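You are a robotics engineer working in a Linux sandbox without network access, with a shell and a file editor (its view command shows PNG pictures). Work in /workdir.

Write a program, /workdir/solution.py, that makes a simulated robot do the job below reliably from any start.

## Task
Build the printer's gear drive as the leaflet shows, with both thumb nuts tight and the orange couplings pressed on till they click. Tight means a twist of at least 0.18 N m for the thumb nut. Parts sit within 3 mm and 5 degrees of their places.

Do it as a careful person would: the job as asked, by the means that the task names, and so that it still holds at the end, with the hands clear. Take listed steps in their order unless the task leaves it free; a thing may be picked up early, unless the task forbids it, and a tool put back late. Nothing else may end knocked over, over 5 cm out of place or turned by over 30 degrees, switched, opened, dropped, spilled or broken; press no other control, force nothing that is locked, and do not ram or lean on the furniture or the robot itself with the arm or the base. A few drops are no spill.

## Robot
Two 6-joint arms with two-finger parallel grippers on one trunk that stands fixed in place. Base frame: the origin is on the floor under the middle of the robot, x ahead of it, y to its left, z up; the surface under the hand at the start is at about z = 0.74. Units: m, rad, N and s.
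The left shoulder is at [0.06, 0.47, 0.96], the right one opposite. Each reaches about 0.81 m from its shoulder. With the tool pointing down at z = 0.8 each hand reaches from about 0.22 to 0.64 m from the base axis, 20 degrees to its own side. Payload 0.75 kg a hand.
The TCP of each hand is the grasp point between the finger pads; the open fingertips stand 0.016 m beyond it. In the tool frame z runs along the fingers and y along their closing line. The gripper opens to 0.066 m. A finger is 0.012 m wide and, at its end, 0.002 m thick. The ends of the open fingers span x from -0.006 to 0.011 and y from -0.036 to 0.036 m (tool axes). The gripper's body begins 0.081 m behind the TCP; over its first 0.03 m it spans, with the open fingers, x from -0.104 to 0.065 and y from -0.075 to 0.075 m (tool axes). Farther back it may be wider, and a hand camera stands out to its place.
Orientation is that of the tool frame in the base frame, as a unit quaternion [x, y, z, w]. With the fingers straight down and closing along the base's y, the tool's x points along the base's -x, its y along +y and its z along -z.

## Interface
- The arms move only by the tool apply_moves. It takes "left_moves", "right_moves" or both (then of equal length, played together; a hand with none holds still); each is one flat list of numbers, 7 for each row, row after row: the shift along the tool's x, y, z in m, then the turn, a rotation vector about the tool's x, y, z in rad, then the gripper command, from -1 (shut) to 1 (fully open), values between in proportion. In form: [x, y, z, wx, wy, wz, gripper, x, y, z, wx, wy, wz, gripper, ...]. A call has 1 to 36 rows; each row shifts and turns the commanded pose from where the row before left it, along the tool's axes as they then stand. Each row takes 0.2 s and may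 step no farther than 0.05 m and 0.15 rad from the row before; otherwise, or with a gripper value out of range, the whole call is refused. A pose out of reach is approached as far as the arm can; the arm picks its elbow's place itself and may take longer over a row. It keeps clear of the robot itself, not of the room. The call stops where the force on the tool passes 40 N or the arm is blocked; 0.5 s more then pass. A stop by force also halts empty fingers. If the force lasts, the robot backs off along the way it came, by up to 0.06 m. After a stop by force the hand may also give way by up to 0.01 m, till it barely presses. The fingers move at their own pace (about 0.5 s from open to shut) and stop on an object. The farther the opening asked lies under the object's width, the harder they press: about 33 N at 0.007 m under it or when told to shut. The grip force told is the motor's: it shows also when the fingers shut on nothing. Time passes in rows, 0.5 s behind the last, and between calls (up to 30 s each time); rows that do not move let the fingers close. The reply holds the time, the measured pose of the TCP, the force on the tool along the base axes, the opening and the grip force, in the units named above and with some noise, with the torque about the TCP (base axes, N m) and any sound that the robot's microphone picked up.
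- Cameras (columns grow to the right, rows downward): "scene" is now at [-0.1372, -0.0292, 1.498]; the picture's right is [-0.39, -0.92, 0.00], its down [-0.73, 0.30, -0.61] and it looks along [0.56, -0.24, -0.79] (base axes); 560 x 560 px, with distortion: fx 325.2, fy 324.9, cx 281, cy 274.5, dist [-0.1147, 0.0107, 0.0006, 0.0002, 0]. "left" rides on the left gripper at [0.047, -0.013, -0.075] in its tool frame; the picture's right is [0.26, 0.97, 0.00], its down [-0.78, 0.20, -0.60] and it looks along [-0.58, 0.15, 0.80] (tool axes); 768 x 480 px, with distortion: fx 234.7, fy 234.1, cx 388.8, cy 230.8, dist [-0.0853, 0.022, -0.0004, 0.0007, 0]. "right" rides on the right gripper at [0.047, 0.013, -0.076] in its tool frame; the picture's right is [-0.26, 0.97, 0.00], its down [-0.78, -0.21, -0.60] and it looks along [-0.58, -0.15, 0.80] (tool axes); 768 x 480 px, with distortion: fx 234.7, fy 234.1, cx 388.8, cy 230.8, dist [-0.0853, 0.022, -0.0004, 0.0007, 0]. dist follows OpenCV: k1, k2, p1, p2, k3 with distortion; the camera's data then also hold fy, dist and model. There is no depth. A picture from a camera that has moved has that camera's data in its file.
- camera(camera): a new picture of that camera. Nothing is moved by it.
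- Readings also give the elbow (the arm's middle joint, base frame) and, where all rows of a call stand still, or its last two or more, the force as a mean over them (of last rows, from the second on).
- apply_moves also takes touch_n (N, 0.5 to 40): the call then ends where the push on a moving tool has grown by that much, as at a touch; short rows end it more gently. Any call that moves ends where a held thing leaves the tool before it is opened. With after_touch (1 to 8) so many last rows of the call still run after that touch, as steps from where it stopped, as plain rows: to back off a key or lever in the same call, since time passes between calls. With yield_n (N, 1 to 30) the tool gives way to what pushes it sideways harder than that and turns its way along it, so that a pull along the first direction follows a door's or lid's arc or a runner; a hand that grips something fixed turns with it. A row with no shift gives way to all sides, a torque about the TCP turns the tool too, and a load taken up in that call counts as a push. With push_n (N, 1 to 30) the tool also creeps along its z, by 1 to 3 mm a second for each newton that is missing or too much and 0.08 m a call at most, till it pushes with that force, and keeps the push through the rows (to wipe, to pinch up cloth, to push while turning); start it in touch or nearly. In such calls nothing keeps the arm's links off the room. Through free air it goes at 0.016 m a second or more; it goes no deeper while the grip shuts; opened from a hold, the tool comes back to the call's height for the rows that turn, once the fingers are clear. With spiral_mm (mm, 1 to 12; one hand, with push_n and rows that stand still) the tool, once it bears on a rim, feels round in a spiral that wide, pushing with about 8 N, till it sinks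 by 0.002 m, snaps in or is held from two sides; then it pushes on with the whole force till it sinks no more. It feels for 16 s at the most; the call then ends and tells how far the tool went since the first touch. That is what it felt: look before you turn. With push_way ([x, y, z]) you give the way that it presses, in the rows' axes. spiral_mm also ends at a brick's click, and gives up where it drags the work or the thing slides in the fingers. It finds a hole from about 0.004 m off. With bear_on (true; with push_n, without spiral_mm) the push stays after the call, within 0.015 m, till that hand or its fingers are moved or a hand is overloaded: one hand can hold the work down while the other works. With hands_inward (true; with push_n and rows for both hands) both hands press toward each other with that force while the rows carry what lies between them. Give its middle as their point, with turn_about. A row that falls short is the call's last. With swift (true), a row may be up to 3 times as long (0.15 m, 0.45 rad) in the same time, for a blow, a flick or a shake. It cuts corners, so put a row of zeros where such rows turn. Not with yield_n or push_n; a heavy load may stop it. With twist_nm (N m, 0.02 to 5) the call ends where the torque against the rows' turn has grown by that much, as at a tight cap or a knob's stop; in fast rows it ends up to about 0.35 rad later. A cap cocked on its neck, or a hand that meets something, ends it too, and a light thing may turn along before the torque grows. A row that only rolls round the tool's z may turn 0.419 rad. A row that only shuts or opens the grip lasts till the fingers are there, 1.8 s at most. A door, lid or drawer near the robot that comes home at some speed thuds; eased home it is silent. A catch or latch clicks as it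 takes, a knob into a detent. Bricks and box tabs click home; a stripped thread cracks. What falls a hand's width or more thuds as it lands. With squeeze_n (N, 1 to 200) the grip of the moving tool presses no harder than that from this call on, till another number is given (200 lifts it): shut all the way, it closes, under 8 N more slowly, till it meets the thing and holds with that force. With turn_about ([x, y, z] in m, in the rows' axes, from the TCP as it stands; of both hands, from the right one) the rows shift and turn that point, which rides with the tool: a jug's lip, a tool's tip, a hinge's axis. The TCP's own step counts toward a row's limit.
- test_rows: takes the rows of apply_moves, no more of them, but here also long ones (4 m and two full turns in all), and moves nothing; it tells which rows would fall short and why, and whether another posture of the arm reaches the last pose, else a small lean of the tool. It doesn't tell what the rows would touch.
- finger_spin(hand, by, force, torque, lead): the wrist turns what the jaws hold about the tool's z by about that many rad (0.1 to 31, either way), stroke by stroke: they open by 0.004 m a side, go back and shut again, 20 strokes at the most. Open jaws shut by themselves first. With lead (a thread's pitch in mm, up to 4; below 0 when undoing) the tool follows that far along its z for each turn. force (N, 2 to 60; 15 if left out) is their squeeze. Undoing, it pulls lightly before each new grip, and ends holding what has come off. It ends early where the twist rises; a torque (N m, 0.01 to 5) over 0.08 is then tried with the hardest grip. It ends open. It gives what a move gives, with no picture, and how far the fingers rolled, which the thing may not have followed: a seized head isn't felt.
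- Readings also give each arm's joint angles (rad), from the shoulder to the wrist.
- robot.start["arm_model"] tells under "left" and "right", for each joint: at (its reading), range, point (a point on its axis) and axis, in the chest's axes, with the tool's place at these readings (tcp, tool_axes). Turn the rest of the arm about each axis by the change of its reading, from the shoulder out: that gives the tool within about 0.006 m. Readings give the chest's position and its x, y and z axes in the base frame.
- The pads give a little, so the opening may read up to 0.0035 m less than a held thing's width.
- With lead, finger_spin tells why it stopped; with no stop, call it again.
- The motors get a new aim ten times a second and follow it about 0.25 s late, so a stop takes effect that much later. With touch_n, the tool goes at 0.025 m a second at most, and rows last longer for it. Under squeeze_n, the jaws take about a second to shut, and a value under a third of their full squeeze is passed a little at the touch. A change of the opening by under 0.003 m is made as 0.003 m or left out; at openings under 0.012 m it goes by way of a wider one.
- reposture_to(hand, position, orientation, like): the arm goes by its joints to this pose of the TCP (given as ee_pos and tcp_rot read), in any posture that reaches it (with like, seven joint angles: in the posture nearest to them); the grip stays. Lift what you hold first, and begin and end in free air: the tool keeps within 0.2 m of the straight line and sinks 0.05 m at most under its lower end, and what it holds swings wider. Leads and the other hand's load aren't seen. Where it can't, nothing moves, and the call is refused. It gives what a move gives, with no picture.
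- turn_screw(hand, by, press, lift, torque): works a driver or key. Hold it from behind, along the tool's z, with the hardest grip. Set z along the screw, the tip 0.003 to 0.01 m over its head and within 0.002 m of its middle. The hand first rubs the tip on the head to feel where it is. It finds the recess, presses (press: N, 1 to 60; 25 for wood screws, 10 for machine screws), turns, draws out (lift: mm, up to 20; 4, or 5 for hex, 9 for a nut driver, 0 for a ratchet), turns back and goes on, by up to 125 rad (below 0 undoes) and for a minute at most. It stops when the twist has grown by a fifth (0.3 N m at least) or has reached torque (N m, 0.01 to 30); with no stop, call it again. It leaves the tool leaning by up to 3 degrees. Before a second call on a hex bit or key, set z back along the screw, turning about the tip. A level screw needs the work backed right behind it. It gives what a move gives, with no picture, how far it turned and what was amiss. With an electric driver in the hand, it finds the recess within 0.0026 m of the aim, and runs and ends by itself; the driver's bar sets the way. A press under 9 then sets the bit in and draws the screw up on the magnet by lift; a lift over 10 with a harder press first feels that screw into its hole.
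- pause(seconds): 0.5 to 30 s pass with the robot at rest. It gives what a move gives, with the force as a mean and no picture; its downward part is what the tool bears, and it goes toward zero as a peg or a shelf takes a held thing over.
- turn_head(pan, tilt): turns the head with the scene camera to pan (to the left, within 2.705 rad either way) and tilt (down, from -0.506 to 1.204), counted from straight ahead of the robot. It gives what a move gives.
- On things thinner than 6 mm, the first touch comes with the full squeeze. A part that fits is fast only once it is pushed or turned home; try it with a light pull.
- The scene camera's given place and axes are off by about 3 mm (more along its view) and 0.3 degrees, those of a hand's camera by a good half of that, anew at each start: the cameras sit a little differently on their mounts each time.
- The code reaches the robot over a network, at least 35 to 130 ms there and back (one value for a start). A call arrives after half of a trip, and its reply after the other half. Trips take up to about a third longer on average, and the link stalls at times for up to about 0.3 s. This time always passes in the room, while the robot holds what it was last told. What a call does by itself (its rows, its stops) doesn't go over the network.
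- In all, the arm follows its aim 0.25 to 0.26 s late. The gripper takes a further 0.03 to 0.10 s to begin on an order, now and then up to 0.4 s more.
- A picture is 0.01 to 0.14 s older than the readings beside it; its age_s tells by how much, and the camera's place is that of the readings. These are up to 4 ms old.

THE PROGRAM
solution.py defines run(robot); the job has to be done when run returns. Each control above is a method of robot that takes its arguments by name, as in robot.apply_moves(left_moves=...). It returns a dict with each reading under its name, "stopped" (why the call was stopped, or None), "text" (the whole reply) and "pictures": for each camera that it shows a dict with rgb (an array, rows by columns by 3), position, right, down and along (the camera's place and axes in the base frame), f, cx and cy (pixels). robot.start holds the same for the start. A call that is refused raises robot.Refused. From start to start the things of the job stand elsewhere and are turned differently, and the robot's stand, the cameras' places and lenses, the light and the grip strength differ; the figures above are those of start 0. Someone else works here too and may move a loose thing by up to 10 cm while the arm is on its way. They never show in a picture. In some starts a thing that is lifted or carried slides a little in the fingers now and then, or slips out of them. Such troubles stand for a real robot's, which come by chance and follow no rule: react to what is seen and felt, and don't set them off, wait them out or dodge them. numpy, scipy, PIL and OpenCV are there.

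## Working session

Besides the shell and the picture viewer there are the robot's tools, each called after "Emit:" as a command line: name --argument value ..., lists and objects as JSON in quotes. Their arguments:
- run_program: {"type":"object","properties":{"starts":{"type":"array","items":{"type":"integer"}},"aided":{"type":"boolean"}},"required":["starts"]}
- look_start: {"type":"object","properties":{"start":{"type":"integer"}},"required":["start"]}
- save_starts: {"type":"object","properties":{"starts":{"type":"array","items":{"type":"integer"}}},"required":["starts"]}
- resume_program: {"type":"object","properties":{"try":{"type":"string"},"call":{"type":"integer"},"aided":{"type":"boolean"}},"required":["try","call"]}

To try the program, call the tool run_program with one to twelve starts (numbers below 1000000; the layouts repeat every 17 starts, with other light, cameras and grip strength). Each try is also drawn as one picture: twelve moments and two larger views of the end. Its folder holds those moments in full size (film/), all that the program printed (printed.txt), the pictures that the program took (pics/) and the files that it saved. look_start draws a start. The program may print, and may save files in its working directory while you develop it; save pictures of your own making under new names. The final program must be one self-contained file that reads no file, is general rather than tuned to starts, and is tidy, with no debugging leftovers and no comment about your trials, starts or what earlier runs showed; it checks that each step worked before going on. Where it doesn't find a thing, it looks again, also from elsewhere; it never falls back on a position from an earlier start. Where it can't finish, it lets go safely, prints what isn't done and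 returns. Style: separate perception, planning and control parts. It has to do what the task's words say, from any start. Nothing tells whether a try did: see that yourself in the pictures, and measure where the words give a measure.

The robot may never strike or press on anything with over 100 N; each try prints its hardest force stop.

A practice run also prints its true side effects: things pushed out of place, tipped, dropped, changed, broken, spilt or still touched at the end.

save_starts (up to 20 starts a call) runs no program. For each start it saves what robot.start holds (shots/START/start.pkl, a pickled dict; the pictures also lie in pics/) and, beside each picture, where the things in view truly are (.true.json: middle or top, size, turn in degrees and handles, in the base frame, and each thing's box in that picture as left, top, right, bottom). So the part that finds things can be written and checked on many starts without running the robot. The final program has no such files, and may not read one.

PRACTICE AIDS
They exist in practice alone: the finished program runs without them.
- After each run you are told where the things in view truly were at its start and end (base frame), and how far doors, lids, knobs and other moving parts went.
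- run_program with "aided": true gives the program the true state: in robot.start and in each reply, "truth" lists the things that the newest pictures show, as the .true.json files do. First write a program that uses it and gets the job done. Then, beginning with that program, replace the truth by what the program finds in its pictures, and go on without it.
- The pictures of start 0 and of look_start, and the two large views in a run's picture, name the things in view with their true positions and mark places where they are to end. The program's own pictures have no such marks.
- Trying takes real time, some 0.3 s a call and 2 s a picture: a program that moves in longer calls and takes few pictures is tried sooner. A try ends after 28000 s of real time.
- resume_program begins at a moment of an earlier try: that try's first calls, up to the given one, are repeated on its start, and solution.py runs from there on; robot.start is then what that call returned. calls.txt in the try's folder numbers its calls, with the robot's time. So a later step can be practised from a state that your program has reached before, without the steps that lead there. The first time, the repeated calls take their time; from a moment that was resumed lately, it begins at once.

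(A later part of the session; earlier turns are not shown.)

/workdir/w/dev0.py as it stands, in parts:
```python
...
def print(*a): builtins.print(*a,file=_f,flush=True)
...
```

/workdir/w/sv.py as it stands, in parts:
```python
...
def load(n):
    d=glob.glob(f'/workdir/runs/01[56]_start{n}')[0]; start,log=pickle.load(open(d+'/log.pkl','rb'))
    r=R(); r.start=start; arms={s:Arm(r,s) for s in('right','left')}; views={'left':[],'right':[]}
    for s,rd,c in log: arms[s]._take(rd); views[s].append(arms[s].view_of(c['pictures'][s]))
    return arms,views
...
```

```bash
cd /workdir; cat src/50_parts* src/60_plan* src/70_arm*
```

```text
def behind_stack(stack, eye, points):
    """Which of the sight lines from the eye through the points meet one of the cylinders."""
    rays = points - eye
    met = np.zeros(len(points), bool)
    for radius, low, top in stack:
        first, last = (eye[:2] + rays[:, :2] * ((z - eye[2]) / rays[:, 2])[:, None] for z in (top, low))
        run = last - first
        share = np.clip(-(first * run).sum(axis=1) / ((run * run).sum(axis=1) + 1e-12), 0, 1)
        met |= np.linalg.norm(first + share[:, None] * run, axis=1) < radius
    return met


def stack_outline(stack, pose):
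    """The outline of stacked cylinders against their background, seen from the camera's origin."""
    eye = inverse(pose)[:3, 3]
    points, tangents, outward = [], [], []
    for radius, low, top in stack:
        ring = circle(int(24 + radius / MM * 2))
        for z in (low, top):
            points.append(ring * radius + UP * z)
            tangents.append(np.cross(UP, ring))
            outward.append(ring)
        if np.hypot(*eye[:2]) > radius:
            for side in (-1, 1):
                angle = np.arctan2(eye[1], eye[0]) + side * np.arccos(radius / np.hypot(*eye[:2]))
                heights = np.arange(low + MM, top, 2 * MM)[:, None]
                outward.append(np.tile([np.cos(angle), np.sin(angle), 0], (len(heights), 1)))
                points.append(outward[-1] * radius + UP * heights)
                tangents.append(np.tile(UP, (len(heights), 1)))
    points, tangents, outward = (np.vstack(rows) for rows in (points, tangents, outward))
    free = ~behind_stack(stack, eye, points + 0.1 * MM * outward)
    return points[free], tangents[free], outward[free]


def bore_outline(kind):
    ring = circle(24)
    return ring * BORE_RADIUS + UP * kind.height, np.cross(UP, ring), -ring


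STANDING = spread_information([30 * MM, 30 * MM, 0.01 * MM], 1e-4)


def fit_silhouette(view, kind, guess, prior_information, reaches, mask=None):
    def outline(pose):
        return stack_outline(kind.stack, pose)

    rough = fit_outline(view, view.off_mat, outline, guess, prior_information, reaches, 0.2, mask, 1.0)
    return fit_outline(view, view.smooth, outline, rough.pose, prior_information, (2, 2), 8, mask, 0.5, guess)


def fit_bore(view, kind, guess, prior_information, reaches):
    return fit_outline(view, view.smooth.sum(axis=2), lambda pose: bore_outline(kind), guess, prior_information,
                       reaches, 12, swell=1.0)


@dataclass(eq=False)
class Part:
    """A round part that stands on the mat."""
    kind: Kind
    place: np.ndarray
    weight: float = 0.0

    @property
    def pose(self):
        return level_pose(*self.place, TABLE_Z)


def match_blob(view, kind, pixels, inside):
    """Puts a part where its outline covers a blob best. Gives its place and the share of overlap."""
    eye = view.pose[:3, 3]
    ground = view.on_level(pixels, TABLE_Z)
    middle = view.on_level(pixels[inside].mean(axis=0), TABLE_Z + kind.height / 3)[0]
    place = np.r_[middle[:2], TABLE_Z]
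    for _ in range(3):
        covered = behind_stack(kind.stack, eye - place, ground - place)
        if not covered.any():
            return place[:2], 0.0
        place = place + ground[inside].mean(axis=0) - ground[covered].mean(axis=0)
    return place[:2], (covered & inside).sum() / (covered | inside).sum()


def sight_parts(view, solids):
    """The parts that stand free on the mat in a picture. What lies behind the solids is left out."""
    hidden = view.hidden | view.silhouette([transform(inverse(view.pose), solid) for solid in solids], 2)
    edge = ndimage.binary_dilation(hidden, border_value=1)
    labels, _ = ndimage.label(ndimage.binary_fill_holes((view.off_mat > 0.6) & ~hidden))
    parts = []
    for number, window in enumerate(ndimage.find_objects(labels), 1):
        size = max(side.stop - side.start for side in window)
        if not 6 <= size <= 220:
            continue
        window = tuple(slice(max(side.start - size // 3, 0), side.stop + size // 3, 1 + size // 40) for side in window)
        blob, seen = labels[window] == number, ~hidden[window]
        core = ndimage.binary_erosion(blob, iterations=1 + (size > 20))
        if not core.any() or (blob & edge[window]).sum() > 0.4 * np.sqrt(blob.sum()):
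            continue
        rows, columns = np.indices(blob.shape)
        pixels = (np.dstack([columns, rows]) * window[0].step + [window[1].start, window[0].start])[seen]
        sight = view.on_level(pixels[blob[seen]].mean(axis=0), TABLE_Z)[0] - view.pose[:3, 3]
        if np.hypot(*sight[:2]) > -1.8 * sight[2]:
            continue
        tint = np.median(view.tint[window][core], axis=0)
        blob = ndimage.binary_fill_holes(blob & (view.tint[window][..., :2] @ tint[:2] > 0.4 * tint[:2] @ tint[:2]))
        options = []
        for kind in KINDS:
            strangeness = np.linalg.norm((tint - kind.tint) / TINT_SPREAD)
            if strangeness < 4.5 and blob[seen].any():
                place, overlap = match_blob(view, kind, pixels, blob[seen])
                options.append(Part(kind, place, overlap - 0.5 - 0.012 * strangeness ** 2))
        best = max(options, key=lambda part: part.weight, default=None)
        if best and best.weight > 0:
            best.weight *= min(1.0, 0.25 / np.linalg.norm(sight)) ** 2
            parts.append(best)
    return parts


def merge_sightings(sightings):
    """One part for each place where some were seen, of the kind that most of the weight speaks for."""
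    parts, rest = [], sorted(sightings, key=lambda part: -part.weight)
    while rest:
        group = [part for part in rest if np.linalg.norm(part.place - rest[0].place) < 16 * MM]
        rest = [part for part in rest if part not in group]
        kind = max(KINDS, key=lambda kind: sum(part.weight for part in group if part.kind is kind))
        places, weights = zip(*[(part.place, part.weight) for part in group if part.kind is kind])
        parts.append(Part(kind, np.average(places, axis=0, weights=weights), sum(weights)))
    return sorted(parts, key=lambda part: -part.weight)
# =============================================================================
# Planning: where to look from, how to take hold, and where things may be put
# =============================================================================

def hand_pose(x, y, z, heading, lean=0.0, sway=0.0):
    """A pose of the hand, with its angles in degrees."""
    return make_pose((x, y, z), hand_axes(heading * DEG, lean * DEG, sway * DEG))


PARKED = {"left": hand_pose(0.36, 0.24, 0.98, -30), "right": hand_pose(0.38, -0.44, 0.98, 5)}
SURVEY = {"right": [hand_pose(0.38, -0.20, 1.00, 15, 15), hand_pose(0.52, -0.20, 0.97, 20, 22),
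                    hand_pose(0.32, -0.22, 0.98, 85, 15), hand_pose(0.34, -0.32, 0.98, -75, 15),
                    hand_pose(0.38, -0.56, 0.98, 10, 10), hand_pose(0.50, -0.50, 0.98, 10, 20)],
          "left": [hand_pose(0.32, 0.06, 0.98, 65, 15), hand_pose(0.34, 0.12, 0.98, -15, 12),
                   hand_pose(0.48, 0.08, 0.98, -20, 22)]}
# Looks at the plate: how far short of it, how high, and the heading, lean and sway against the way to it.
PLATE_LOOKS = {"right": [(0.04, 0.95, -10, 0, 0), (0.04, 0.90, -70, 0, 0), (0.03, 0.89, 55, 0, 0),
                         (0.05, 0.93, -10, -12, 0), (0.03, 0.90, -10, 15, 0), (0.04, 0.90, 15, 0, 20)],
               "left": [(0.10, 0.95, 0, 35, 0), (0.12, 0.92, 50, 20, 0), (0.12, 0.92, -40, 25, 0)]}


def plate_looks(chain, side, plate):
    """Poses from which the plate is seen with the wrist in different postures."""
    way = heading_to(chain.shoulder, plate[:3, 3])
    poses = []
    for short, z, heading, lean, sway in PLATE_LOOKS[side]:
        pose = hand_pose(*plate[:2, 3], z, way / DEG + heading, lean, sway)
        back = -np.array([np.cos(way), np.sin(way), 0])
        poses.append(shifted(chain.within_reach(shifted(pose, back * (short - 0.02))), back * 0.02))
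    return poses
# =============================================================================
# Control: one arm with its gripper and camera
# =============================================================================

class Arm:
    """Moves one arm to true poses in the room, in spite of its soft joints and the offsets in its readings."""

    ROW_SHIFT = 0.049
    ROW_TURN = 0.12
    MAX_ROWS = 36
    # How far the aim of each joint has to lead it before the joint gives way to friction.
    SLACK = np.array([2.5, 13.0, 5.0, 2.5, 2.5, 2.0]) * 1e-3
    STIFFNESS = np.array([43, 265, 227, 10.4, 37, 10.4])

    def __init__(self, robot, side):
        self.robot, self.side = robot, side
        start = robot.start
        chest = make_pose(start["chest position"], nearest_rotation(np.transpose(start["chest axes"])))
        self.told = Chain(start["arm_model"][side], chest)
        self._take(start)
        mount = inverse(self.told.pose(self.joints)) @ View(start["pictures"][side]).read_pose
        self.calibration = Calibration(self.told, mount)
        self.grip = 1.0
        self._lose_aim()

    # ---- readings

    def _take(self, reading):
        """Keeps a reading. The joint angles are made finer by the tool's position, which is told more exactly."""
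        self.reading = reading
        joints = np.array(reading[self.side + "_joint angles"])[Chain.JOINTS]
        pose, jacobian = self.told.forward(joints)
        miss = np.array(reading[self.side + "_ee_pos"]) - pose[:3, 3]
        rows = jacobian[:3]
        self.joints = joints + rows.T @ np.linalg.solve(rows @ rows.T + 0.01 * np.eye(3), miss)

    @property
    def chain(self):
        return self.calibration.chain

    @property
    def pose(self):
        return self.chain.pose(self.joints)

    @property
    def opening(self):
        return self.reading[self.side + "_width"]

    @property
    def force(self):
        return np.array(self.reading[self.side + "_wrist_force"])

    @property
    def twist(self):
        """The torque that resists a clockwise turn of the hand, as seen from above."""
        return self.reading[self.side + "_wrist_torque"][2]

    @property
    def heard(self):
        return str(self.reading.get("heard") or "")

    def view_of(self, picture):
        view = View(picture)
        pose, jacobian = self.told.forward(self.joints)
        miss = pose_error(view.read_pose @ inverse(self.calibration.told_mount), pose)
        view.joints = self.joints + np.linalg.solve(jacobian.T @ jacobian + 1e-4 * np.eye(6), jacobian.T @ miss)
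        self.calibration.place(view)
        tool = inverse(self.calibration.mount)
        view.hidden = view.silhouette([transform(tool, solid) for solid in finger_solids(self.opening)], 3)
        return view

    def look(self):
        view = self.view_of(self.robot.camera(camera=self.side)["pictures"][self.side])
        self.joints = view.joints
        return view

    # ---- motion

    def _send(self, aims, **options):
        """Runs rows that take the aim through the given poses, which count in the readings' frame."""
        for first in range(0, len(aims), self.MAX_ROWS):
            rows = []
            for aim in aims[first:first + self.MAX_ROWS]:
                rows += [*to_twist(inverse(self.aim) @ aim), self.grip]
                self.aim = aim
            self._take(self.robot.apply_moves(**{self.side + "_moves": [float(x) for x in rows]}, **options))
            if self.reading["stopped"]:
                self._lose_aim()
                break
        return self.reading["stopped"]

    def _lose_aim(self):
        """After a call that chose its own end, the aim lies where the tool is."""
        self.aim = self.told.pose(self.joints)
        self.lead = np.zeros(6)

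    def _steps(self, start, end, step):
        change = to_twist(inverse(start) @ end)
        count = max(np.linalg.norm(change[:3]) / step, np.linalg.norm(change[3:]) / self.ROW_TURN)
        count = max(1, int(np.ceil(count - 1e-6)))
        return [blend(start, end, (k + 1) / count) for k in range(count)]

    def _set_grip(self, opening):
        self.grip = float(np.clip(2 * opening / FULL_OPENING - 1, -1, 1))

    def move(self, *poses, step=0.035, rest=0, opening=None, **options):
        """Goes through the poses in straight lines, leading each joint by its slack."""
        if opening is not None:
            self._set_grip(opening)
        bias = self.told.solve(self.aim, self.joints) - self.joints - self.lead
        aims, start, joints = [], self.pose, self.joints
        for pose in poses:
            for waypoint in self._steps(start, pose, step):
                following = self.chain.solve(waypoint, joints)
                self.lead = np.clip(self.lead + 12 * (following - joints), -self.SLACK, self.SLACK)
                joints = following
                aims += self._steps((aims or [self.aim])[-1], self.told.pose(joints + self.lead + bias), self.ROW_SHIFT)
            start = pose
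        return self._send(aims + aims[-1:] * rest, **options)

    def travel(self, goal, height=TRAVEL_Z, **options):
        """Rises, swings over to the goal by its joints, so that the wrist never winds up, and sinks to it."""
        first, last = (self.chain.within_reach(at_height(pose, max(pose[2, 3], height))) for pose in (self.pose, goal))
        begin = self.chain.solve(first, self.joints)
        end = self.chain.posture(last)
        fine = [at_height(self.chain.pose(begin + share * (end - begin)), first[2, 3] + share * (last - first)[2, 3])
                for share in np.linspace(0, 1, 61)]
        path = [first] if first[2, 3] > self.pose[2, 3] + 2 * MM else []
        for pose, following in zip(fine, fine[1:]):
            if len(self._steps((path or [first])[-1], following, 0.035)) > 1:
                path.append(pose)
        return self.move(*path, last, *([goal] if goal[2, 3] < last[2, 3] - MM else []), **options)

    def settle(self, pose, tolerance=0.7 * MM, height_tolerance=1.0 * MM, tries=4):
        """Creeps up on a pose close by till the tool's readings agree with it."""
        for _ in range(tries):
            miss = pose[:3, 3] - self.pose[:3, 3]
            if np.linalg.norm(miss[:2]) < tolerance and abs(miss[2]) < height_tolerance:
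                return True
            self.move(pose)
        return False

    def set_opening(self, opening, **options):
        self._set_grip(opening)
        return self._send([self.aim], **options)

    def push(self, force, point):
        """Presses harder by that force at a point, without sliding sideways: each joint leads by its share."""
        jacobian = self.told.forward(self.joints)[1]
        wrench = np.r_[force, np.cross(point - self.pose[:3, 3], force)]
        aim = self.told.solve(self.aim, self.joints) + jacobian.T @ wrench / self.STIFFNESS
        return self._send(self._steps(self.aim, self.told.pose(aim), 2 * MM))

    def roll(self, angle, pace=0.41, **options):
        """Turns the last joint alone, clockwise as seen from above."""
        count = int(np.ceil(abs(angle) / pace))
        return self._send([self.aim @ level_pose(0, 0, 0, angle * (k + 1) / count) for k in range(count)], **options)
```

```bash
cd /workdir; cat w/dev.py; echo ------; cat w/dev0.py; echo ------; cat w/e6.py; echo ------; cat w/sv.py; echo -----; cat w/off.py; cat w/lay.py; cat w/mont.py
```

```text
import pickle, builtins, time, traceback
np.set_printoptions(precision=2,suppress=True,linewidth=200)
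_f=open('out.txt','w')
def print(*a): builtins.print(*a,file=_f,flush=True)
DOWN=np.diag([-1.,1,-1])
def tool_at(x,y,z,yaw=0,lean=0,roll=0): return make_pose((x,y,z),rotation(UP*yaw*DEG)@rotation([0,-lean*DEG,0])@rotation([roll*DEG,0,0])@DOWN)
def truth(robot,name): return [t for t in robot.start['truth'] if t['name']==name]
def devcal(robot,a):
    t=truth(robot,'drive plate')[0]; plate=level_pose(*t['centre'][:2],PLATE_Z,t['yaw']*DEG); x,y=t['centre'][:2]
    views=[]
    for p in [tool_at(x-.03,y,0.95,15),tool_at(x-.04,y,0.90,-45),tool_at(x-.02,y+.0,0.89,80),tool_at(x-.04,y-.03,0.93,15,-12),tool_at(x-.03,y,0.90,15,15),tool_at(x-.03,y-.03,0.90,40,0,20)]:
        a.move(p,rest=2); views.append(a.look())
    m,sup=locate_fingers(views,a.calibration.told_mount,a.opening); a.calibration.mount=a.calibration.finger_mount=m
    print('mount',(m[:3,3]-a.calibration.told_mount[:3,3])*1e3,sup)
    for i,v in enumerate(views):
        a.calibration.place(v)
        f=fit_plate(v,inverse(v.pose)@plate,spread_information(.05,.3),(30,15,8,4,2,2) if i==0 else (12,6,3,2,2))
        if f.support>.8: plate=a.calibration.learn(v,f,plate,[.02,.02,.1])
        a.calibration.place(v)
    print('cal',f.inliers,f.expected,a.calibration.offsets/DEG,a.calibration.spread/DEG,plate[:2,3]*1e3,yaw_of(plate)/DEG)
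    s=np.array([.06,-.47,0]); u=np.r_[x,y,0]-s; e=plate[:3,3]-s
    a.fix=turn_about(s,UP*(np.arctan2(e[1],e[0])-np.arctan2(u[1],u[0])))
    return plate
def dpick(a,kind,xy,yaw=0,along=.0035):
    x,y,_=transform(a.fix,[*xy,0]); G=level_pose(x,y,TABLE_Z)
    a.move(at_height(a.pose,max(.88,a.pose[2,3])),tool_at(x,y,.88,yaw),tool_at(x,y,TABLE_Z+kind.height+.04,yaw),rest=2,opening=kind.grip_width+.018)
    v=a.look(); f=fit_silhouette(v,kind,inverse(v.pose)@G,STANDING,(16,8,4,2)); G2=v.pose@f.pose
    print('pick',kind.name,f.inliers,f.expected,(G2-G)[:3,3]*1e3)
    T=tool_at(*G2[:2,3],TABLE_Z+kind.tip_height*MM+FINGERTIP_Z,yaw)@make_pose((-along,0,0))
    a.move(raised(T,.012)); a.move(raised(T,.004)); a.move(T); a.settle(T); print(' at',to_twist(inverse(T)@a.pose)*1e3,a.force)
    a.set_opening(0); print(' shut',a.opening,a.reading['right_grip_force'],a.force,to_twist(inverse(T)@a.pose)*1e3)
    v=a.look(); f=fit_silhouette(v,kind,inverse(v.pose)@G2,STANDING,(6,3,2)); held=a.calibration.mount@f.pose
    print(' sil',f.inliers,f.expected,held[:3,3]*1e3)
    if kind.has_bore:
        f=fit_bore(v,kind,f.pose,STANDING,(3,2,2)); held=a.calibration.mount@f.pose; print(' bore',f.inliers,f.expected,held[:3,3]*1e3)
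    a.move(at_height(a.pose,.88),rest=1); v=a.look()
    if kind.has_bore:
        g=fit_bore(v,kind,f.pose,STANDING,(3,2,2)); print(' lifted',g.inliers,g.expected,(a.calibration.mount@g.pose)[:3,3]*1e3,a.opening)
    return held
def dplate(a,plate,held=None,kind=None):
    v=a.look(); mask=None
    f=fit_plate(v,inverse(v.pose)@plate,spread_information(.004,.02),(8,4,2,2),mask); loc=v.pose@f.pose
    print('  plate',f.inliers,f.expected,to_twist(inverse(plate)@loc)*1e3); return loc
def dtarget(loc,seat,held,yaw,height,off=(0,0)):
    "tool pose with the part's foot at height (m) over the plate"
    want=tool_at(0,0,0,yaw)@held; P=loc@make_pose(np.r_[np.array(seat.place)*MM,height]); P=P@level_pose(0,0,0,yaw_of(want)-yaw_of(P))
    return P@inverse(held)@make_pose((*off,0))
def rel(a,loc,seat,held):
    p=inverse(loc)@a.pose@held; return np.r_[p[:3,3]*1e3-np.r_[seat.place,0],p[:2,2]/DEG]
def dhover(a,plate,seat,held,yaw,off=(0,0)):
    top=seat.pin_top*MM
    T=dtarget(plate,seat,held,yaw,top+.025,off); a.move(at_height(a.pose,max(a.pose[2,3],T[2,3]+.01)),raised(T,.01),T)
    a.move(dtarget(plate,seat,held,yaw,top+.012,off),rest=2); loc=dplate(a,plate)
    a.move(dtarget(loc,seat,held,yaw,top+.006,off)); print('  6',rel(a,loc,seat,held))
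    T=dtarget(loc,seat,held,yaw,top+.003,off); a.move(T); print('  3',rel(a,loc,seat,held)); a.settle(T,.4*MM,1.5*MM); print('  s',rel(a,loc,seat,held),a.force)
    return loc
def jsend(a,dq,n=1,rest=0,**kw):
    q0=a.chain.solve(a.aim,a.joints); return a._send([a.chain.pose(q0+dq*(k+1)/n) for k in range(n)]+[a.chain.pose(q0+dq)]*rest,**kw)
def repivot(a,v,kind,held0):
    h=inverse(held0); p=transform(h,[held0[0,3],0,.014]); ax=h[:3,1]; w=np.r_[-np.cross(ax,p),ax]; y=np.r_[ax,0,0,0]
    cov=np.outer(w,w)*.1**2+np.outer(y,y)*.0005**2+np.diag([1e-5]*3+[1e-4]*3)**2
    f=fit_bore(v,kind,inverse(a.calibration.mount)@held0,np.linalg.inv(cov),(4,3,2,2)); H=a.calibration.mount@f.pose
    return H,to_twist(H@h)[4]/DEG,f
def dengage(a,plate,seat,held,yaw,depth=.006,thr=.003):
    top=seat.pin_top*MM; T=dtarget(plate,seat,held,yaw,top+.025); a.move(at_height(a.pose,max(a.pose[2,3],T[2,3]+.01)),raised(T,.01),T)
    for k in range(5):
        a.move(dtarget(plate,seat,held,yaw,top+.012),rest=2); plate=dplate(a,plate)
        for h in(.007,.0045,.003):
            a.move(dtarget(plate,seat,held,yaw,top+h)); r=rel(a,plate,seat,held)
            if h<.005 and np.hypot(*r[:2])<.7: break
        a.move(dtarget(plate,seat,held,yaw,top-depth),step=.003); r1=rel(a,plate,seat,held); print(' engage',r[:3],r1,a.force)
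        if r1[2]*MM<top-thr: break
        a.move(raised(a.pose,.022))
    return plate
def tail(a): return ' | '.join(l for l in a.reading['text'].split('\n') if not l.startswith(('right_ee','right_tcp','right_joint ','right joints','left_')))
------
import pickle, builtins, time, traceback
np.set_printoptions(precision=2,suppress=True,linewidth=200)
_f=open('out.txt','w')
def print(*a): builtins.print(*a,file=_f,flush=True)
def truth(robot,name): return [t for t in robot.start['truth'] if t['name']==name]
------
def run(robot):
    arms={s:Arm(robot,s) for s in('left','right')}; log=[]; seen={}
    t=truth(robot,'drive plate')[0]; plate=level_pose(*t['centre'][:2],PLATE_Z,t['yaw']*DEG)
    arms['left'].travel(PARKED['left'])
    for s in('right','left'):
        a=arms[s]
        for p in SURVEY[s]+plate_looks(a.chain,s,plate):
            st=a.travel(p,rest=2); r=a.reading; c=robot.camera(camera=s); print(s,st,to_twist(inverse(p)@a.pose)*1e3,a.force,r['clock'])
            log.append((s,dict(r),dict(c)))
        a.travel(PARKED[s])
    pickle.dump((dict(robot.start),log),open('log.pkl','wb'))
------
import sys; sys.path.insert(0,'/workdir/w')
from off import *
import time
TR=pickle.load(open('/workdir/w/truths.pkl','rb'))
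def load(n):
    d=glob.glob(f'/workdir/runs/01[56]_start{n}')[0]; start,log=pickle.load(open(d+'/log.pkl','rb'))
    r=R(); r.start=start; arms={s:Arm(r,s) for s in('right','left')}; views={'left':[],'right':[]}
    for s,rd,c in log: arms[s]._take(rd); views[s].append(arms[s].view_of(c['pictures'][s]))
    return arms,views
def tpose(n,name,z): t=[t for t in TR[n%17] if t['name']==name][0]; return level_pose(*t['centre'][:2],z,t['yaw']*DEG)
def d3(P,Q): return np.r_[(P-Q)[:2,3]*1e3,wrap(yaw_of(P)-yaw_of(Q))/DEG] if P is not None else None
def process(n,verbose=True):
    t0=time.time(); arms,views=load(n); plates=[]; tp=tpose(n,'drive plate',PLATE_Z); out=[]
    for s in('right','left'):
        c=arms[s].calibration; k=len(SURVEY[s])
        c.finger_mount,sup=locate_fingers(views[s],c.told_mount,arms[s].opening); c.adopt(c.values)
        plates.append(calibrate(c,views[s][k:]+views[s][:k]))
    allv=views['right']+views['left']
    plate=turned_to_mark(allv,plates[0],PINION); out.append(('plate',d3(plate,tp).round(1),d3(plates[1],tp)[:2].round(1)))
    cover=find_sheet(allv,COVER_HALF,TABLE_Z+.002,sheet_distance(plate,PLATE_HALF,GRID)<.005); cover=turned_to_mark(allv,cover,COVER_LABEL); out.append(('cover',d3(cover,tpose(n,'gear cover',0)).round(0)))
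    solids=[sheet_solid(plate,PLATE_HALF,-.034,0),sheet_solid(plate,np.array([.118,.025]),0,.042),sheet_solid(cover,COVER_HALF,-.002,.007)]
    S=[sight_parts(v,solids) for v in allv]; parts=merge_sightings(sum(S,[])); used=set(); err=[]; W=[]
    for t in TR[n%17]:
        if t['name'] in NAME:
            m=[p for p in parts if np.linalg.norm(p.place-t['centre'][:2])<.02 and p.kind is NAME[t['name']]]
            if m: used.add(m[0]); err.append(np.linalg.norm(m[0].place-t['centre'][:2])*1e3); W.append(m[0].weight)
            else: out.append(('MISSED',t['name'],t['centre']))
    out.append(('err',np.round([np.median(err),max(err)],1),'w',np.round(sorted(W)[:2],2),'extra',[(p.kind.name,p.place.round(2),round(p.weight,2)) for p in parts if p not in used]))
    if verbose: print(n,*out,round(time.time()-t0,1))
    return arms,views,allv,plate,cover,parts,S
if __name__=='__main__':
    for n in map(int,sys.argv[1:]):
        try: process(n)
        except Exception as e: import traceback; traceback.print_exc(); print(n,'FAIL')
-----
import sys,pickle,glob,json,os; sys.path.insert(0,'/workdir/w')
from lib import *
from mont import mont
np.set_printoptions(precision=2,suppress=True,linewidth=200)
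class R: pass
def arm_for(start,side='right'):
    r=R(); r.start=pickle.load(open(f'/workdir/shots/{start%17}/start.pkl','rb')); return Arm(r,side)
def pic(path):
    j=json.load(open(path+'.json')); j['rgb']=cv2.imread(path+'.png')[...,::-1]; return j
def rectify(v,pose,x0,x1,y0,y1,z=0,res=0.0002):
    "pose: object in camera frame"
    X,Y=np.meshgrid(np.arange(x0,x1,res),np.arange(y1,y0,-res))
    uv=v.project(transform(pose,np.stack([X,Y,X*0+z],-1))).astype(np.float32)
    return cv2.remap(v.rgb[...,::-1].copy(),uv[...,0],uv[...,1],cv2.INTER_CUBIC)
def calib(run,start,skip=(),n=6,xy=None):
    a=arm_for(start); files=sorted(glob.glob(f'/workdir/runs/{run}/pics/*_right.png'))[1:]
    views=[]
    for f in files:
        v=a.view_of(pic(f[:-4])); v.name=os.path.basename(f)[:3]; a.joints=v.joints; views.append(v)
    m,sup=locate_fingers(views[:12],a.calibration.told_mount,0.0659); a.calibration.mount=a.calibration.finger_mount=m
    print('mount',(m[:3,3]-a.calibration.told_mount[:3,3])*1e3,sup)
    plate=level_pose(*xy[:2],PLATE_Z,xy[2]*DEG)
    for i,v in enumerate(views[:n]):
        if i in skip: continue
        a.calibration.place(v)
        f=fit_plate(v,inverse(v.pose)@plate,spread_information(.05,.3),(30,15,8,4,2,2) if i==0 else (12,6,3,2,2)); v.fit=f
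        plate=a.calibration.learn(v,f,plate,[.02,.02,.1]); a.calibration.place(v)
        print('cal',v.name,f.inliers,f.expected,a.calibration.offsets/DEG,plate[:2,3]*1e3,round(yaw_of(plate)/DEG,2),to_twist(inverse(v.pose@f.pose)@plate)*1e3)
    for v in views: a.calibration.place(v)
    print(a.calibration.spread/DEG, to_twist(inverse(m)@a.calibration.mount)*1e3)
    return a,views,plate
def side_view(v,pose,xy,half,z0,z1,res=.0001,grid=.005):
    "pose: frame in camera; vertical plane through xy facing the camera"
    c=inverse(pose)[:3,3]; d=np.r_[c[:2]-xy,0]; el=np.degrees(np.arctan2(c[2]-(z0+z1)/2,np.linalg.norm(d))); dist=np.linalg.norm(c-np.r_[xy,(z0+z1)/2]); s=np.cross(UP,unit(d))
    U,Z=np.meshgrid(np.arange(-half,half,res),np.arange(z1,z0,-res))
    uv=v.project(transform(pose,np.r_[xy,0]+U[...,None]*s+Z[...,None]*UP))
    im=cv2.remap(v.rgb[...,::-1].copy(),uv[...,0].astype(np.float32),uv[...,1].astype(np.float32),cv2.INTER_CUBIC)
    bad=v.blocked(uv).mean()
    for z in np.arange(np.ceil(z0/grid)*grid,z1,grid):
        r=int(round((z1-z)/res)); cv2.line(im,(0,r),(12 if round(z/grid)%2 else 24,r),(0,0,255),1); cv2.line(im,(im.shape[1]-12,r),(im.shape[1],r),(0,0,255),1)
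    for u in np.arange(-np.floor(half/grid)*grid,half,grid):
        k=int(round((u+half)/res)); cv2.line(im,(k,0),(k,14 if abs(u)<1e-6 else 7),(0,0,255),1); cv2.line(im,(k,im.shape[0]-(14 if abs(u)<1e-6 else 7)),(k,im.shape[0]),(0,0,255),1)
    cv2.putText(im,'%.0f'%el,(2,30),0,.5,(255,0,0),1)
    return im,el,dist,bad
NAME={'black drum gear':BLACK,'tall blue gear':BLUE,'red double gear':RED,'yellow idler gear':YELLOW,'brass spacer':SPACER,'drive coupling':COUPLING,'thumb nut':NUT,'white double gear':WHITE,'green fuser gear':GREEN}
def overlay(v,pose,pts,half=70,z=3,centre=None):
    c=v.project(transform(pose,pts)); m=np.rint(c.mean(0) if centre is None else centre).astype(int)
    M=np.array([[z,0,-(m[0]-half)*z],[0,z,-(m[1]-half)*z]],float)
    im=cv2.warpAffine(v.rgb[...,::-1].copy(),M,(2*half*z,2*half*z),flags=cv2.INTER_CUBIC)
    for p in (c-m+half)*z: cv2.circle(im,tuple(np.rint(p*8).astype(int)),8,(255,0,255),-1,cv2.LINE_AA,3)
    return im
import sys; sys.path.insert(0,'/workdir/w')
from off import *
T=pickle.load(open('/workdir/w/truths.pkl','rb'))
COL={'black drum gear':(30,30,30),'tall blue gear':(220,60,0),'red double gear':(0,0,220),'yellow idler gear':(0,210,240),'brass spacer':(30,130,160),'drive coupling':(0,130,255),'thumb nut':(120,120,120),'white double gear':(200,200,200),'green fuser gear':(0,160,0)}
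S=400
def px(x,y): return (int((0.35-y)*S),int((0.80-x)*S))
def draw(things,title=''):
    im=np.full((int(.72*S),int(1.15*S),3),255,np.uint8)
    for s in(.47,-.47):
        for r in (.3,.58): cv2.circle(im,px(.06,s),int(r*S),(200,220,200),1)
    for t in things:
        x,y=t['centre'][:2]
        if t['name'] in NAME: cv2.circle(im,px(x,y),int(NAME[t['name']].radius*S),COL[t['name']],-1)
        else:
            P=level_pose(x,y,0,t['yaw']*DEG); h=np.array(t['size'][:2])/2
            c=transform(P,[(a*h[0],b*h[1],0) for a,b in((1,1),(1,-1),(-1,-1),(-1,1))])
            cv2.polylines(im,[np.array([px(*p[:2]) for p in c])],True,(0,0,0),1)
            if t['name']=='drive plate':
                for s in STUDS: cv2.circle(im,px(*transform(P,[s[0]*MM,s[1]*MM,0])[:2]),2,(0,0,0),-1)
                cv2.circle(im,px(*transform(P,PINION)[:2]),3,(0,180,220),-1)
    cv2.putText(im,title,(3,14),0,.5,(0,0,0),1); cv2.rectangle(im,(0,0),(im.shape[1]-1,im.shape[0]-1),(0,0,0))
    return im
if __name__=='__main__':
    mont([draw(T[k],str(k)) for k in range(17)],'/workdir/w/a.png',cols=4)
    for k in range(17):
        p=[t for t in T[k] if t['name']=='drive plate'][0]; P=level_pose(*p['centre'][:2],0,p['yaw']*DEG)
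        st=transform(P,[(s[0]*MM,s[1]*MM,0) for s in STUDS])[:,:2]
        l=[t for t in T[k] if t['name']=='leaflet']
        print(k,len(T[k]),p['centre'][:2],p['yaw'],np.linalg.norm(st-[.06,-.47],axis=1),np.linalg.norm(st-[.06,.47],axis=1),l[0]['centre'] if l else None,l[0]['size'] if l else None,l[0]['yaw'] if l else None)
import cv2,numpy as np,sys
def mont(files,out,cols=2,scale=1.0,rot=False,crop=None):
    ims=[]
    for f in files:
        im=cv2.imread(f) if isinstance(f,str) else f
        if crop: im=im[crop[1]:crop[3],crop[0]:crop[2]]
        if rot: im=cv2.rotate(im,cv2.ROTATE_180)
        if scale!=1: im=cv2.resize(im,None,fx=scale,fy=scale,interpolation=cv2.INTER_CUBIC if scale>1 else cv2.INTER_AREA)
        im=im.copy()
        if isinstance(f,str): cv2.putText(im,f.split('/')[-1][:-4],(3,14),0,0.5,(0,255,255),1)
        ims.append(im)
    h=max(i.shape[0] for i in ims); w=max(i.shape[1] for i in ims)
    ims=[np.pad(i,((0,h-i.shape[0]),(0,w-i.shape[1]),(0,0))) for i in ims]
    while len(ims)%cols: ims.append(np.zeros_like(ims[0]))
    cv2.imwrite(out,np.vstack([np.hstack(ims[i:i+cols]) for i in range(0,len(ims),cols)]))
```

```bash
cd /workdir; cat w/e3.py; echo ------; cat w/e4.py; echo ------; cat w/e5.py; ls runs/016_start110 runs/016_start110/pics | head -60
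```

```text
def run(robot):
    a=Arm(robot,'right'); L=[]
    def rec(tag):
        r=a.reading
        L.append(dict(tag=tag,aim=a.chain.solve(a.aim,a.joints),q=a.joints.copy(),raw=np.array(r['right_joint angles'])[Chain.JOINTS],pos=r['right_ee_pos'],f=r['right_wrist_force'],t=r['right_wrist_torque'],mean=r.get('right_mean force'),stop=r['stopped'],clock=r['clock']))
    def send(q,n=1,rest=0,**kw):
        q0=a.chain.solve(a.aim,a.joints); a._send([a.chain.pose(q0+(q-q0)*(k+1)/n) for k in range(n)]+[a.chain.pose(q)]*rest,**kw)
    rec('start'); a.move(tool_at(.43,-.15,.88,20)); rec('go')
    q0=a.chain.solve(a.aim,a.joints)
    for j,(st,n) in enumerate(((1.5,7),(4,12),(2,10),(1.5,6),(1.2,7),(1.5,5))):
        q=q0.copy()
        for d in [1]*n+[-1]*(2*n)+[1]*n:
            q[j]+=d*st*1e-3; send(q); rec('j%d'%j)
    a.move(tool_at(.40,-.03,.88,20),tool_at(.40,-.03,.775,20),opening=0); rec('low')
    q=a.chain.solve(a.aim,a.joints)
    for d in [1]*26+[-1]*26:
        q[1]+=d*.006; send(q,rest=0); rec('press')
        if a.reading['stopped']: break
    a.move(tool_at(.40,-.03,.88,20))
    pickle.dump(L,open('log.pkl','wb'))
------
def run(robot):
    a=Arm(robot,'right'); plate=devcal(robot,a); rng=np.random.default_rng(int(abs(a.calibration.offsets[3])*1e5))
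    kind=YELLOW; held=held0=dpick(a,kind,(.462,-.459),15); yaw=15
    seats=[UPPER_SEATS[0],UPPER_SEATS[1],LOWER_SEATS[2],LOWER_SEATS[0]]
    for k in range(24):
        seat=seats[k//6]; top=seat.pin_top*MM; mode=k%2
        ang=rng.uniform(0,7); off=np.array([np.cos(ang),np.sin(ang)])*rng.uniform(0,.0022)
        if k%6==0:
            T=dtarget(plate,seat,held,yaw,top+.03); a.move(at_height(a.pose,T[2,3]),T)
        else: a.move(dtarget(plate,seat,held,yaw,top+.024))
        a.move(dtarget(plate,seat,held,yaw,top+.012,off),rest=2)
        v=a.look(); f=fit_plate(v,inverse(v.pose)@plate,spread_information(.004,.02),(8,4,2,2)); plate=v.pose@f.pose
        held,piv,g=repivot(a,v,kind,held0)
        a.move(dtarget(plate,seat,held,yaw,top+.007,off)); a.move(dtarget(plate,seat,held,yaw,top+.0035,off)); r0=rel(a,plate,seat,held)
        d=r0[2]*MM-top+.005
        if mode: jsend(a,np.array([0,d/np.hypot(*(a.pose[:2,3]-[.06,-.47])),0,0,0,0]),3)
        else: a.move(raised(a.pose,-d),step=.003)
        r1=rel(a,plate,seat,held)
        print(k,'SH' if mode else 'CA','piv %.1f'%piv,g.inliers,'pre',r0[:3],'post',r1[:3],'IN' if r1[2]<top*1e3-1.5 else 'blocked',a.force,a.reading['stopped'])
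    seat=UPPER_SEATS[1]; loc=dhover(a,plate,seat,held,yaw)
    for z in(.029,.021,.0115):
        a.move(dtarget(loc,seat,held,yaw,z),step=.003); print('down',rel(a,loc,seat,held))
    a.set_opening(.022); a.move(raised(a.pose,.05)); plate=dplate(a,plate)
    p,q=np.array([-12.29,17.66,0])*MM,np.array([10.65,1.6,0])*MM; d=plate[:3,:3]@(p-q); m=transform(plate,(p+q)/2)
    T=tool_at(*m[:2],m[2]+.013+FINGERTIP_Z,np.arctan2(d[1],d[0])/DEG-90)@make_pose((-.004,0,0))
    a.move(raised(T,.06),raised(T,.025),opening=.05); a.move(raised(T,.008)); a.move(T); a.settle(T); a.set_opening(0); print('pins',a.opening,to_twist(inverse(T)@a.pose)*1e3); plate=dplate(a,plate)
    robot.pause(seconds=1); T=a.pose
    a.move(raised(T,.015),step=.004,rest=3); print('lift',(a.pose-T)[:3,3]*1e3,a.reading.get('right_mean force'),a.reading['right_wrist_torque'],a.reading['stopped']); dplate(a,plate)
    a.move(raised(T,.03),step=.004,rest=3); print('lift',(a.pose-T)[:3,3]*1e3,a.reading.get('right_mean force'),a.reading['right_wrist_torque'],a.reading['stopped']); dplate(a,plate)
    a.move(T,step=.004,rest=3); print('back',(a.pose-T)[:3,3]*1e3,a.reading.get('right_mean force'),a.reading['stopped']); plate=dplate(a,plate); T=a.pose
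    for k in range(1,5):
        M=make_pose(np.array([.012,.014,0])*k)@turn_about(m,UP*-.05*k); a.move(M@T,step=.006,rest=3); print('drag',to_twist(inverse(M@T)@a.pose)*1e3,a.reading.get('right_mean force'),a.reading['right_wrist_torque'],a.reading['stopped']); dplate(a,a.pose@inverse(T)@plate)
    a.set_opening(.05); a.move(raised(a.pose,.07))
------
K=np.array([43,265,227,10.4,37,10.4])
def run(robot):
    a=Arm(robot,'right'); plate=devcal(robot,a); yaw=15
    held=dpick(a,SPACER,(.329,-.068),30); seat=SPACER_SEATS[0]; plate=dengage(a,plate,seat,held,yaw)
    for z in(.026,.017,.008,.001):
        a.move(dtarget(plate,seat,held,yaw,z),step=.003); print('down',rel(a,plate,seat,held))
    a.set_opening(.024); a.move(raised(a.pose,.05)); a.look()
    seat=COUPLING_SEATS[1]; held=dpick(a,COUPLING,(.416,-.111),30); plate=dengage(a,plate,seat,held,yaw,.005,.001); a.look()
    for f in range(7):
        J=a.chain.forward(a.joints)[1]; p=(a.pose@held)[:3,3]-a.pose[:3,3]; F=np.array([0,0,-3.5]); jsend(a,J.T@np.r_[F,np.cross(p,F)]/K,2)
        print('  push',f,rel(a,plate,seat,held),tail(a))
        if a.reading['stopped'] or 'click' in a.reading['text']: break
    dplate(a,plate); a._lose_aim(); a.move(a.pose)
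    a.set_opening(.032); a.move(raised(a.pose,.05)); a.look()
    held=dpick(a,NUT,(.244,-.285),30,0); seat=NUT_SEATS[0]; plate=dengage(a,plate,seat,held,yaw,.004,.0005); a.look()
    for k in range(3):
        r=a._take(robot.finger_spin(hand='right',by=31,lead=1.0,torque=.25)); a._lose_aim(); print('spin',rel(a,plate,seat,held),r['stopped'],tail(a)); dplate(a,plate)
        if r['stopped']: break
    a.grip=.2; a.move(raised(a.pose,.05)); a.look(); a.move(tool_at(.40,-.25,.86,15,25)); a.look()
runs/016_start110:
calls.txt
film
film.png
log.pkl
out.txt
pics
printed.txt
solution.py

runs/016_start110/pics:
000_left.json
000_left.png
000_right.json
000_right.png
000_scene.json
000_scene.png
003_right.json
003_right.png
006_right.json
006_right.png
008_right.json
008_right.png
011_right.json
011_right.png
013_right.json
013_right.png
016_right.json
016_right.png
018_right.json
018_right.png
021_right.json
021_right.png
024_right.json
024_right.png
026_right.json
026_right.png
029_right.json
029_right.png
031_right.json
031_right.png
035_left.json
035_left.png
037_left.json
037_left.png
040_left.json
040_left.png
042_left.json
042_left.png
045_left.json
045_left.png
047_left.json
047_left.png
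```

View /workdir/start0/pics/000_scene.png

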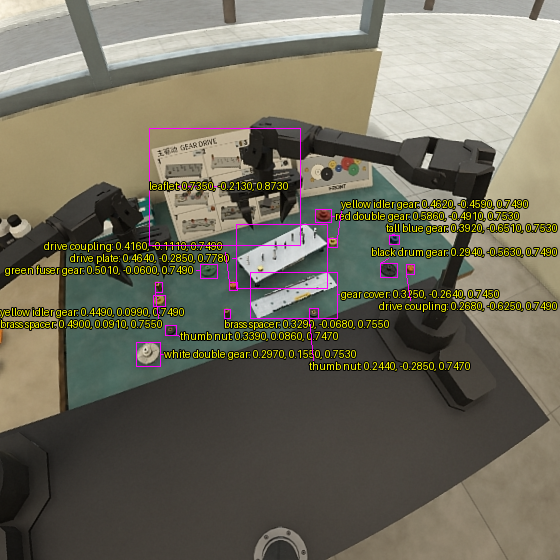

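```bash
cd /workdir; python3 w/lay.py; python3 - <<'E'
import pickle
T=pickle.load(open('w/truths.pkl','rb'))
for t in T[0]: print(t)
E
```

```text
0 16 [0.464, -0.285] -78.0 [0.49 0.42] [0.75 0.96] [0.735, -0.213, 0.873] [0.42, 0.193, 0.265] -91.0
1 15 [0.533, -0.224] -98.0 [0.62 0.46] [0.77 0.92] None None None
2 16 [0.504, -0.17] 76.0 [0.45 0.63] [0.85 0.72] [0.757, -0.177, 0.873] [0.42, 0.193, 0.265] -89.0
3 15 [0.523, -0.155] 99.0 [0.51 0.63] [0.87 0.69] None None None
4 15 [0.5, -0.205] -94.0 [0.6  0.45] [0.73 0.89] None None None
5 15 [0.546, -0.149] 85.0 [0.51 0.67] [0.86 0.72] None None None
6 15 [0.515, -0.285] 96.0 [0.46 0.55] [0.98 0.79] None None None
7 15 [0.527, -0.161] 92.0 [0.5  0.64] [0.87 0.7 ] None None None
8 15 [0.494, -0.223] -100.0 [0.59 0.42] [0.75 0.9 ] None None None
9 15 [0.414, -0.101] -87.0 [0.6  0.43] [0.58 0.77] None None None
10 15 [0.557, -0.222] -101.0 [0.64 0.48] [0.79 0.92] None None None
11 16 [0.5, -0.18] -90.0 [0.61 0.46] [0.7  0.87] [0.787, -0.159, 0.873] [0.42, 0.193, 0.265] -94.0
12 16 [0.496, -0.106] -92.0 [0.66 0.49] [0.65 0.81] [0.77, -0.153, 0.873] [0.42, 0.193, 0.265] -86.0
13 16 [0.499, -0.271] 90.0 [0.43 0.55] [0.95 0.77] [0.727, -0.2, 0.873] [0.42, 0.193, 0.265] -88.0
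14 15 [0.502, -0.209] -95.0 [0.6  0.45] [0.73 0.89] None None None
15 15 [0.5, -0.13] -90.0 [0.64 0.48] [0.67 0.83] None None None
16 15 [0.522, -0.229] -61.0 [0.54 0.52] [0.73 0.95] None None None
{'name': 'drive plate', 'centre': [0.464, -0.285, 0.778], 'size': [0.26, 0.11, 0.076], 'yaw': -78.0, 'tilt': 0, 'foot_top_z': [0.74, 0.816], 'box': [-42, 112, 190, 172]}
{'name': 'white double gear', 'centre': [0.297, 0.155, 0.753], 'size': [0.055, 0.055, 0.027], 'yaw': -144.0, 'tilt': 0, 'foot_top_z': [0.74, 0.767], 'box': [432, 60, 484, 118]}
{'name': 'black drum gear', 'centre': [0.294, -0.563, 0.749], 'size': [0.047, 0.047, 0.018], 'yaw': 156.0, 'tilt': 0, 'foot_top_z': [0.74, 0.758]}
{'name': 'yellow idler gear', 'centre': [0.449, 0.099, 0.749], 'size': [0.029, 0.029, 0.018], 'yaw': 86.0, 'tilt': 0, 'foot_top_z': [0.74, 0.758], 'box': [376, 186, 398, 209]}
{'name': 'tall blue gear', 'centre': [0.392, -0.651, 0.753], 'size': [0.025, 0.025, 0.027], 'yaw': 91.0, 'tilt': 0, 'foot_top_z': [0.74, 0.767]}
{'name': 'red double gear', 'centre': [0.586, -0.491, 0.753], 'size': [0.051, 0.051, 0.027], 'yaw': 102.0, 'tilt': 0, 'foot_top_z': [0.74, 0.767]}
{'name': 'green fuser gear', 'centre': [0.501, -0.06, 0.749], 'size': [0.043, 0.043, 0.018], 'yaw': -156.0, 'tilt': 0, 'foot_top_z': [0.74, 0.758]}
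{'name': 'yellow idler gear', 'centre': [0.462, -0.459, 0.749], 'size': [0.029, 0.029, 0.018], 'yaw': 85.0, 'tilt': 0, 'foot_top_z': [0.74, 0.758]}
{'name': 'gear cover', 'centre': [0.325, -0.264, 0.745], 'size': [0.252, 0.056, 0.011], 'yaw': -87.0, 'tilt': 0, 'foot_top_z': [0.74, 0.751], 'box': [-85, -51, 209, 89]}
{'name': 'brass spacer', 'centre': [0.49, 0.091, 0.755], 'size': [0.014, 0.014, 0.03], 'yaw': 125.0, 'tilt': 0, 'foot_top_z': [0.74, 0.77], 'box': [371, 215, 382, 234]}
{'name': 'brass spacer', 'centre': [0.329, -0.068, 0.755], 'size': [0.014, 0.014, 0.03], 'yaw': 129.0, 'tilt': 0, 'foot_top_z': [0.74, 0.77], 'box': [245, 75, 270, 91]}
{'name': 'thumb nut', 'centre': [0.339, 0.086, 0.747], 'size': [0.026, 0.026, 0.014], 'yaw': -6.0, 'tilt': 0, 'foot_top_z': [0.74, 0.754], 'box': [382, 105, 404, 129]}
{'name': 'drive coupling', 'centre': [0.416, -0.111, 0.749], 'size': [0.02, 0.02, 0.019], 'yaw': 46.0, 'tilt': 0, 'foot_top_z': [0.74, 0.759], 'box': [222, 143, 244, 161]}
{'name': 'thumb nut', 'centre': [0.244, -0.285, 0.747], 'size': [0.026, 0.026, 0.014], 'yaw': 0.0, 'tilt': 0, 'foot_top_z': [0.74, 0.754]}
{'name': 'drive coupling', 'centre': [0.268, -0.625, 0.749], 'size': [0.02, 0.02, 0.019], 'yaw': -152.0, 'tilt': 0, 'foot_top_z': [0.74, 0.759]}
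{'name': 'leaflet', 'centre': [0.735, -0.213, 0.873], 'size': [0.42, 0.193, 0.265], 'yaw': -91.0, 'tilt': 0, 'foot_top_z': [0.74, 1.005], 'box': [141, 256, 321, 466]}
```

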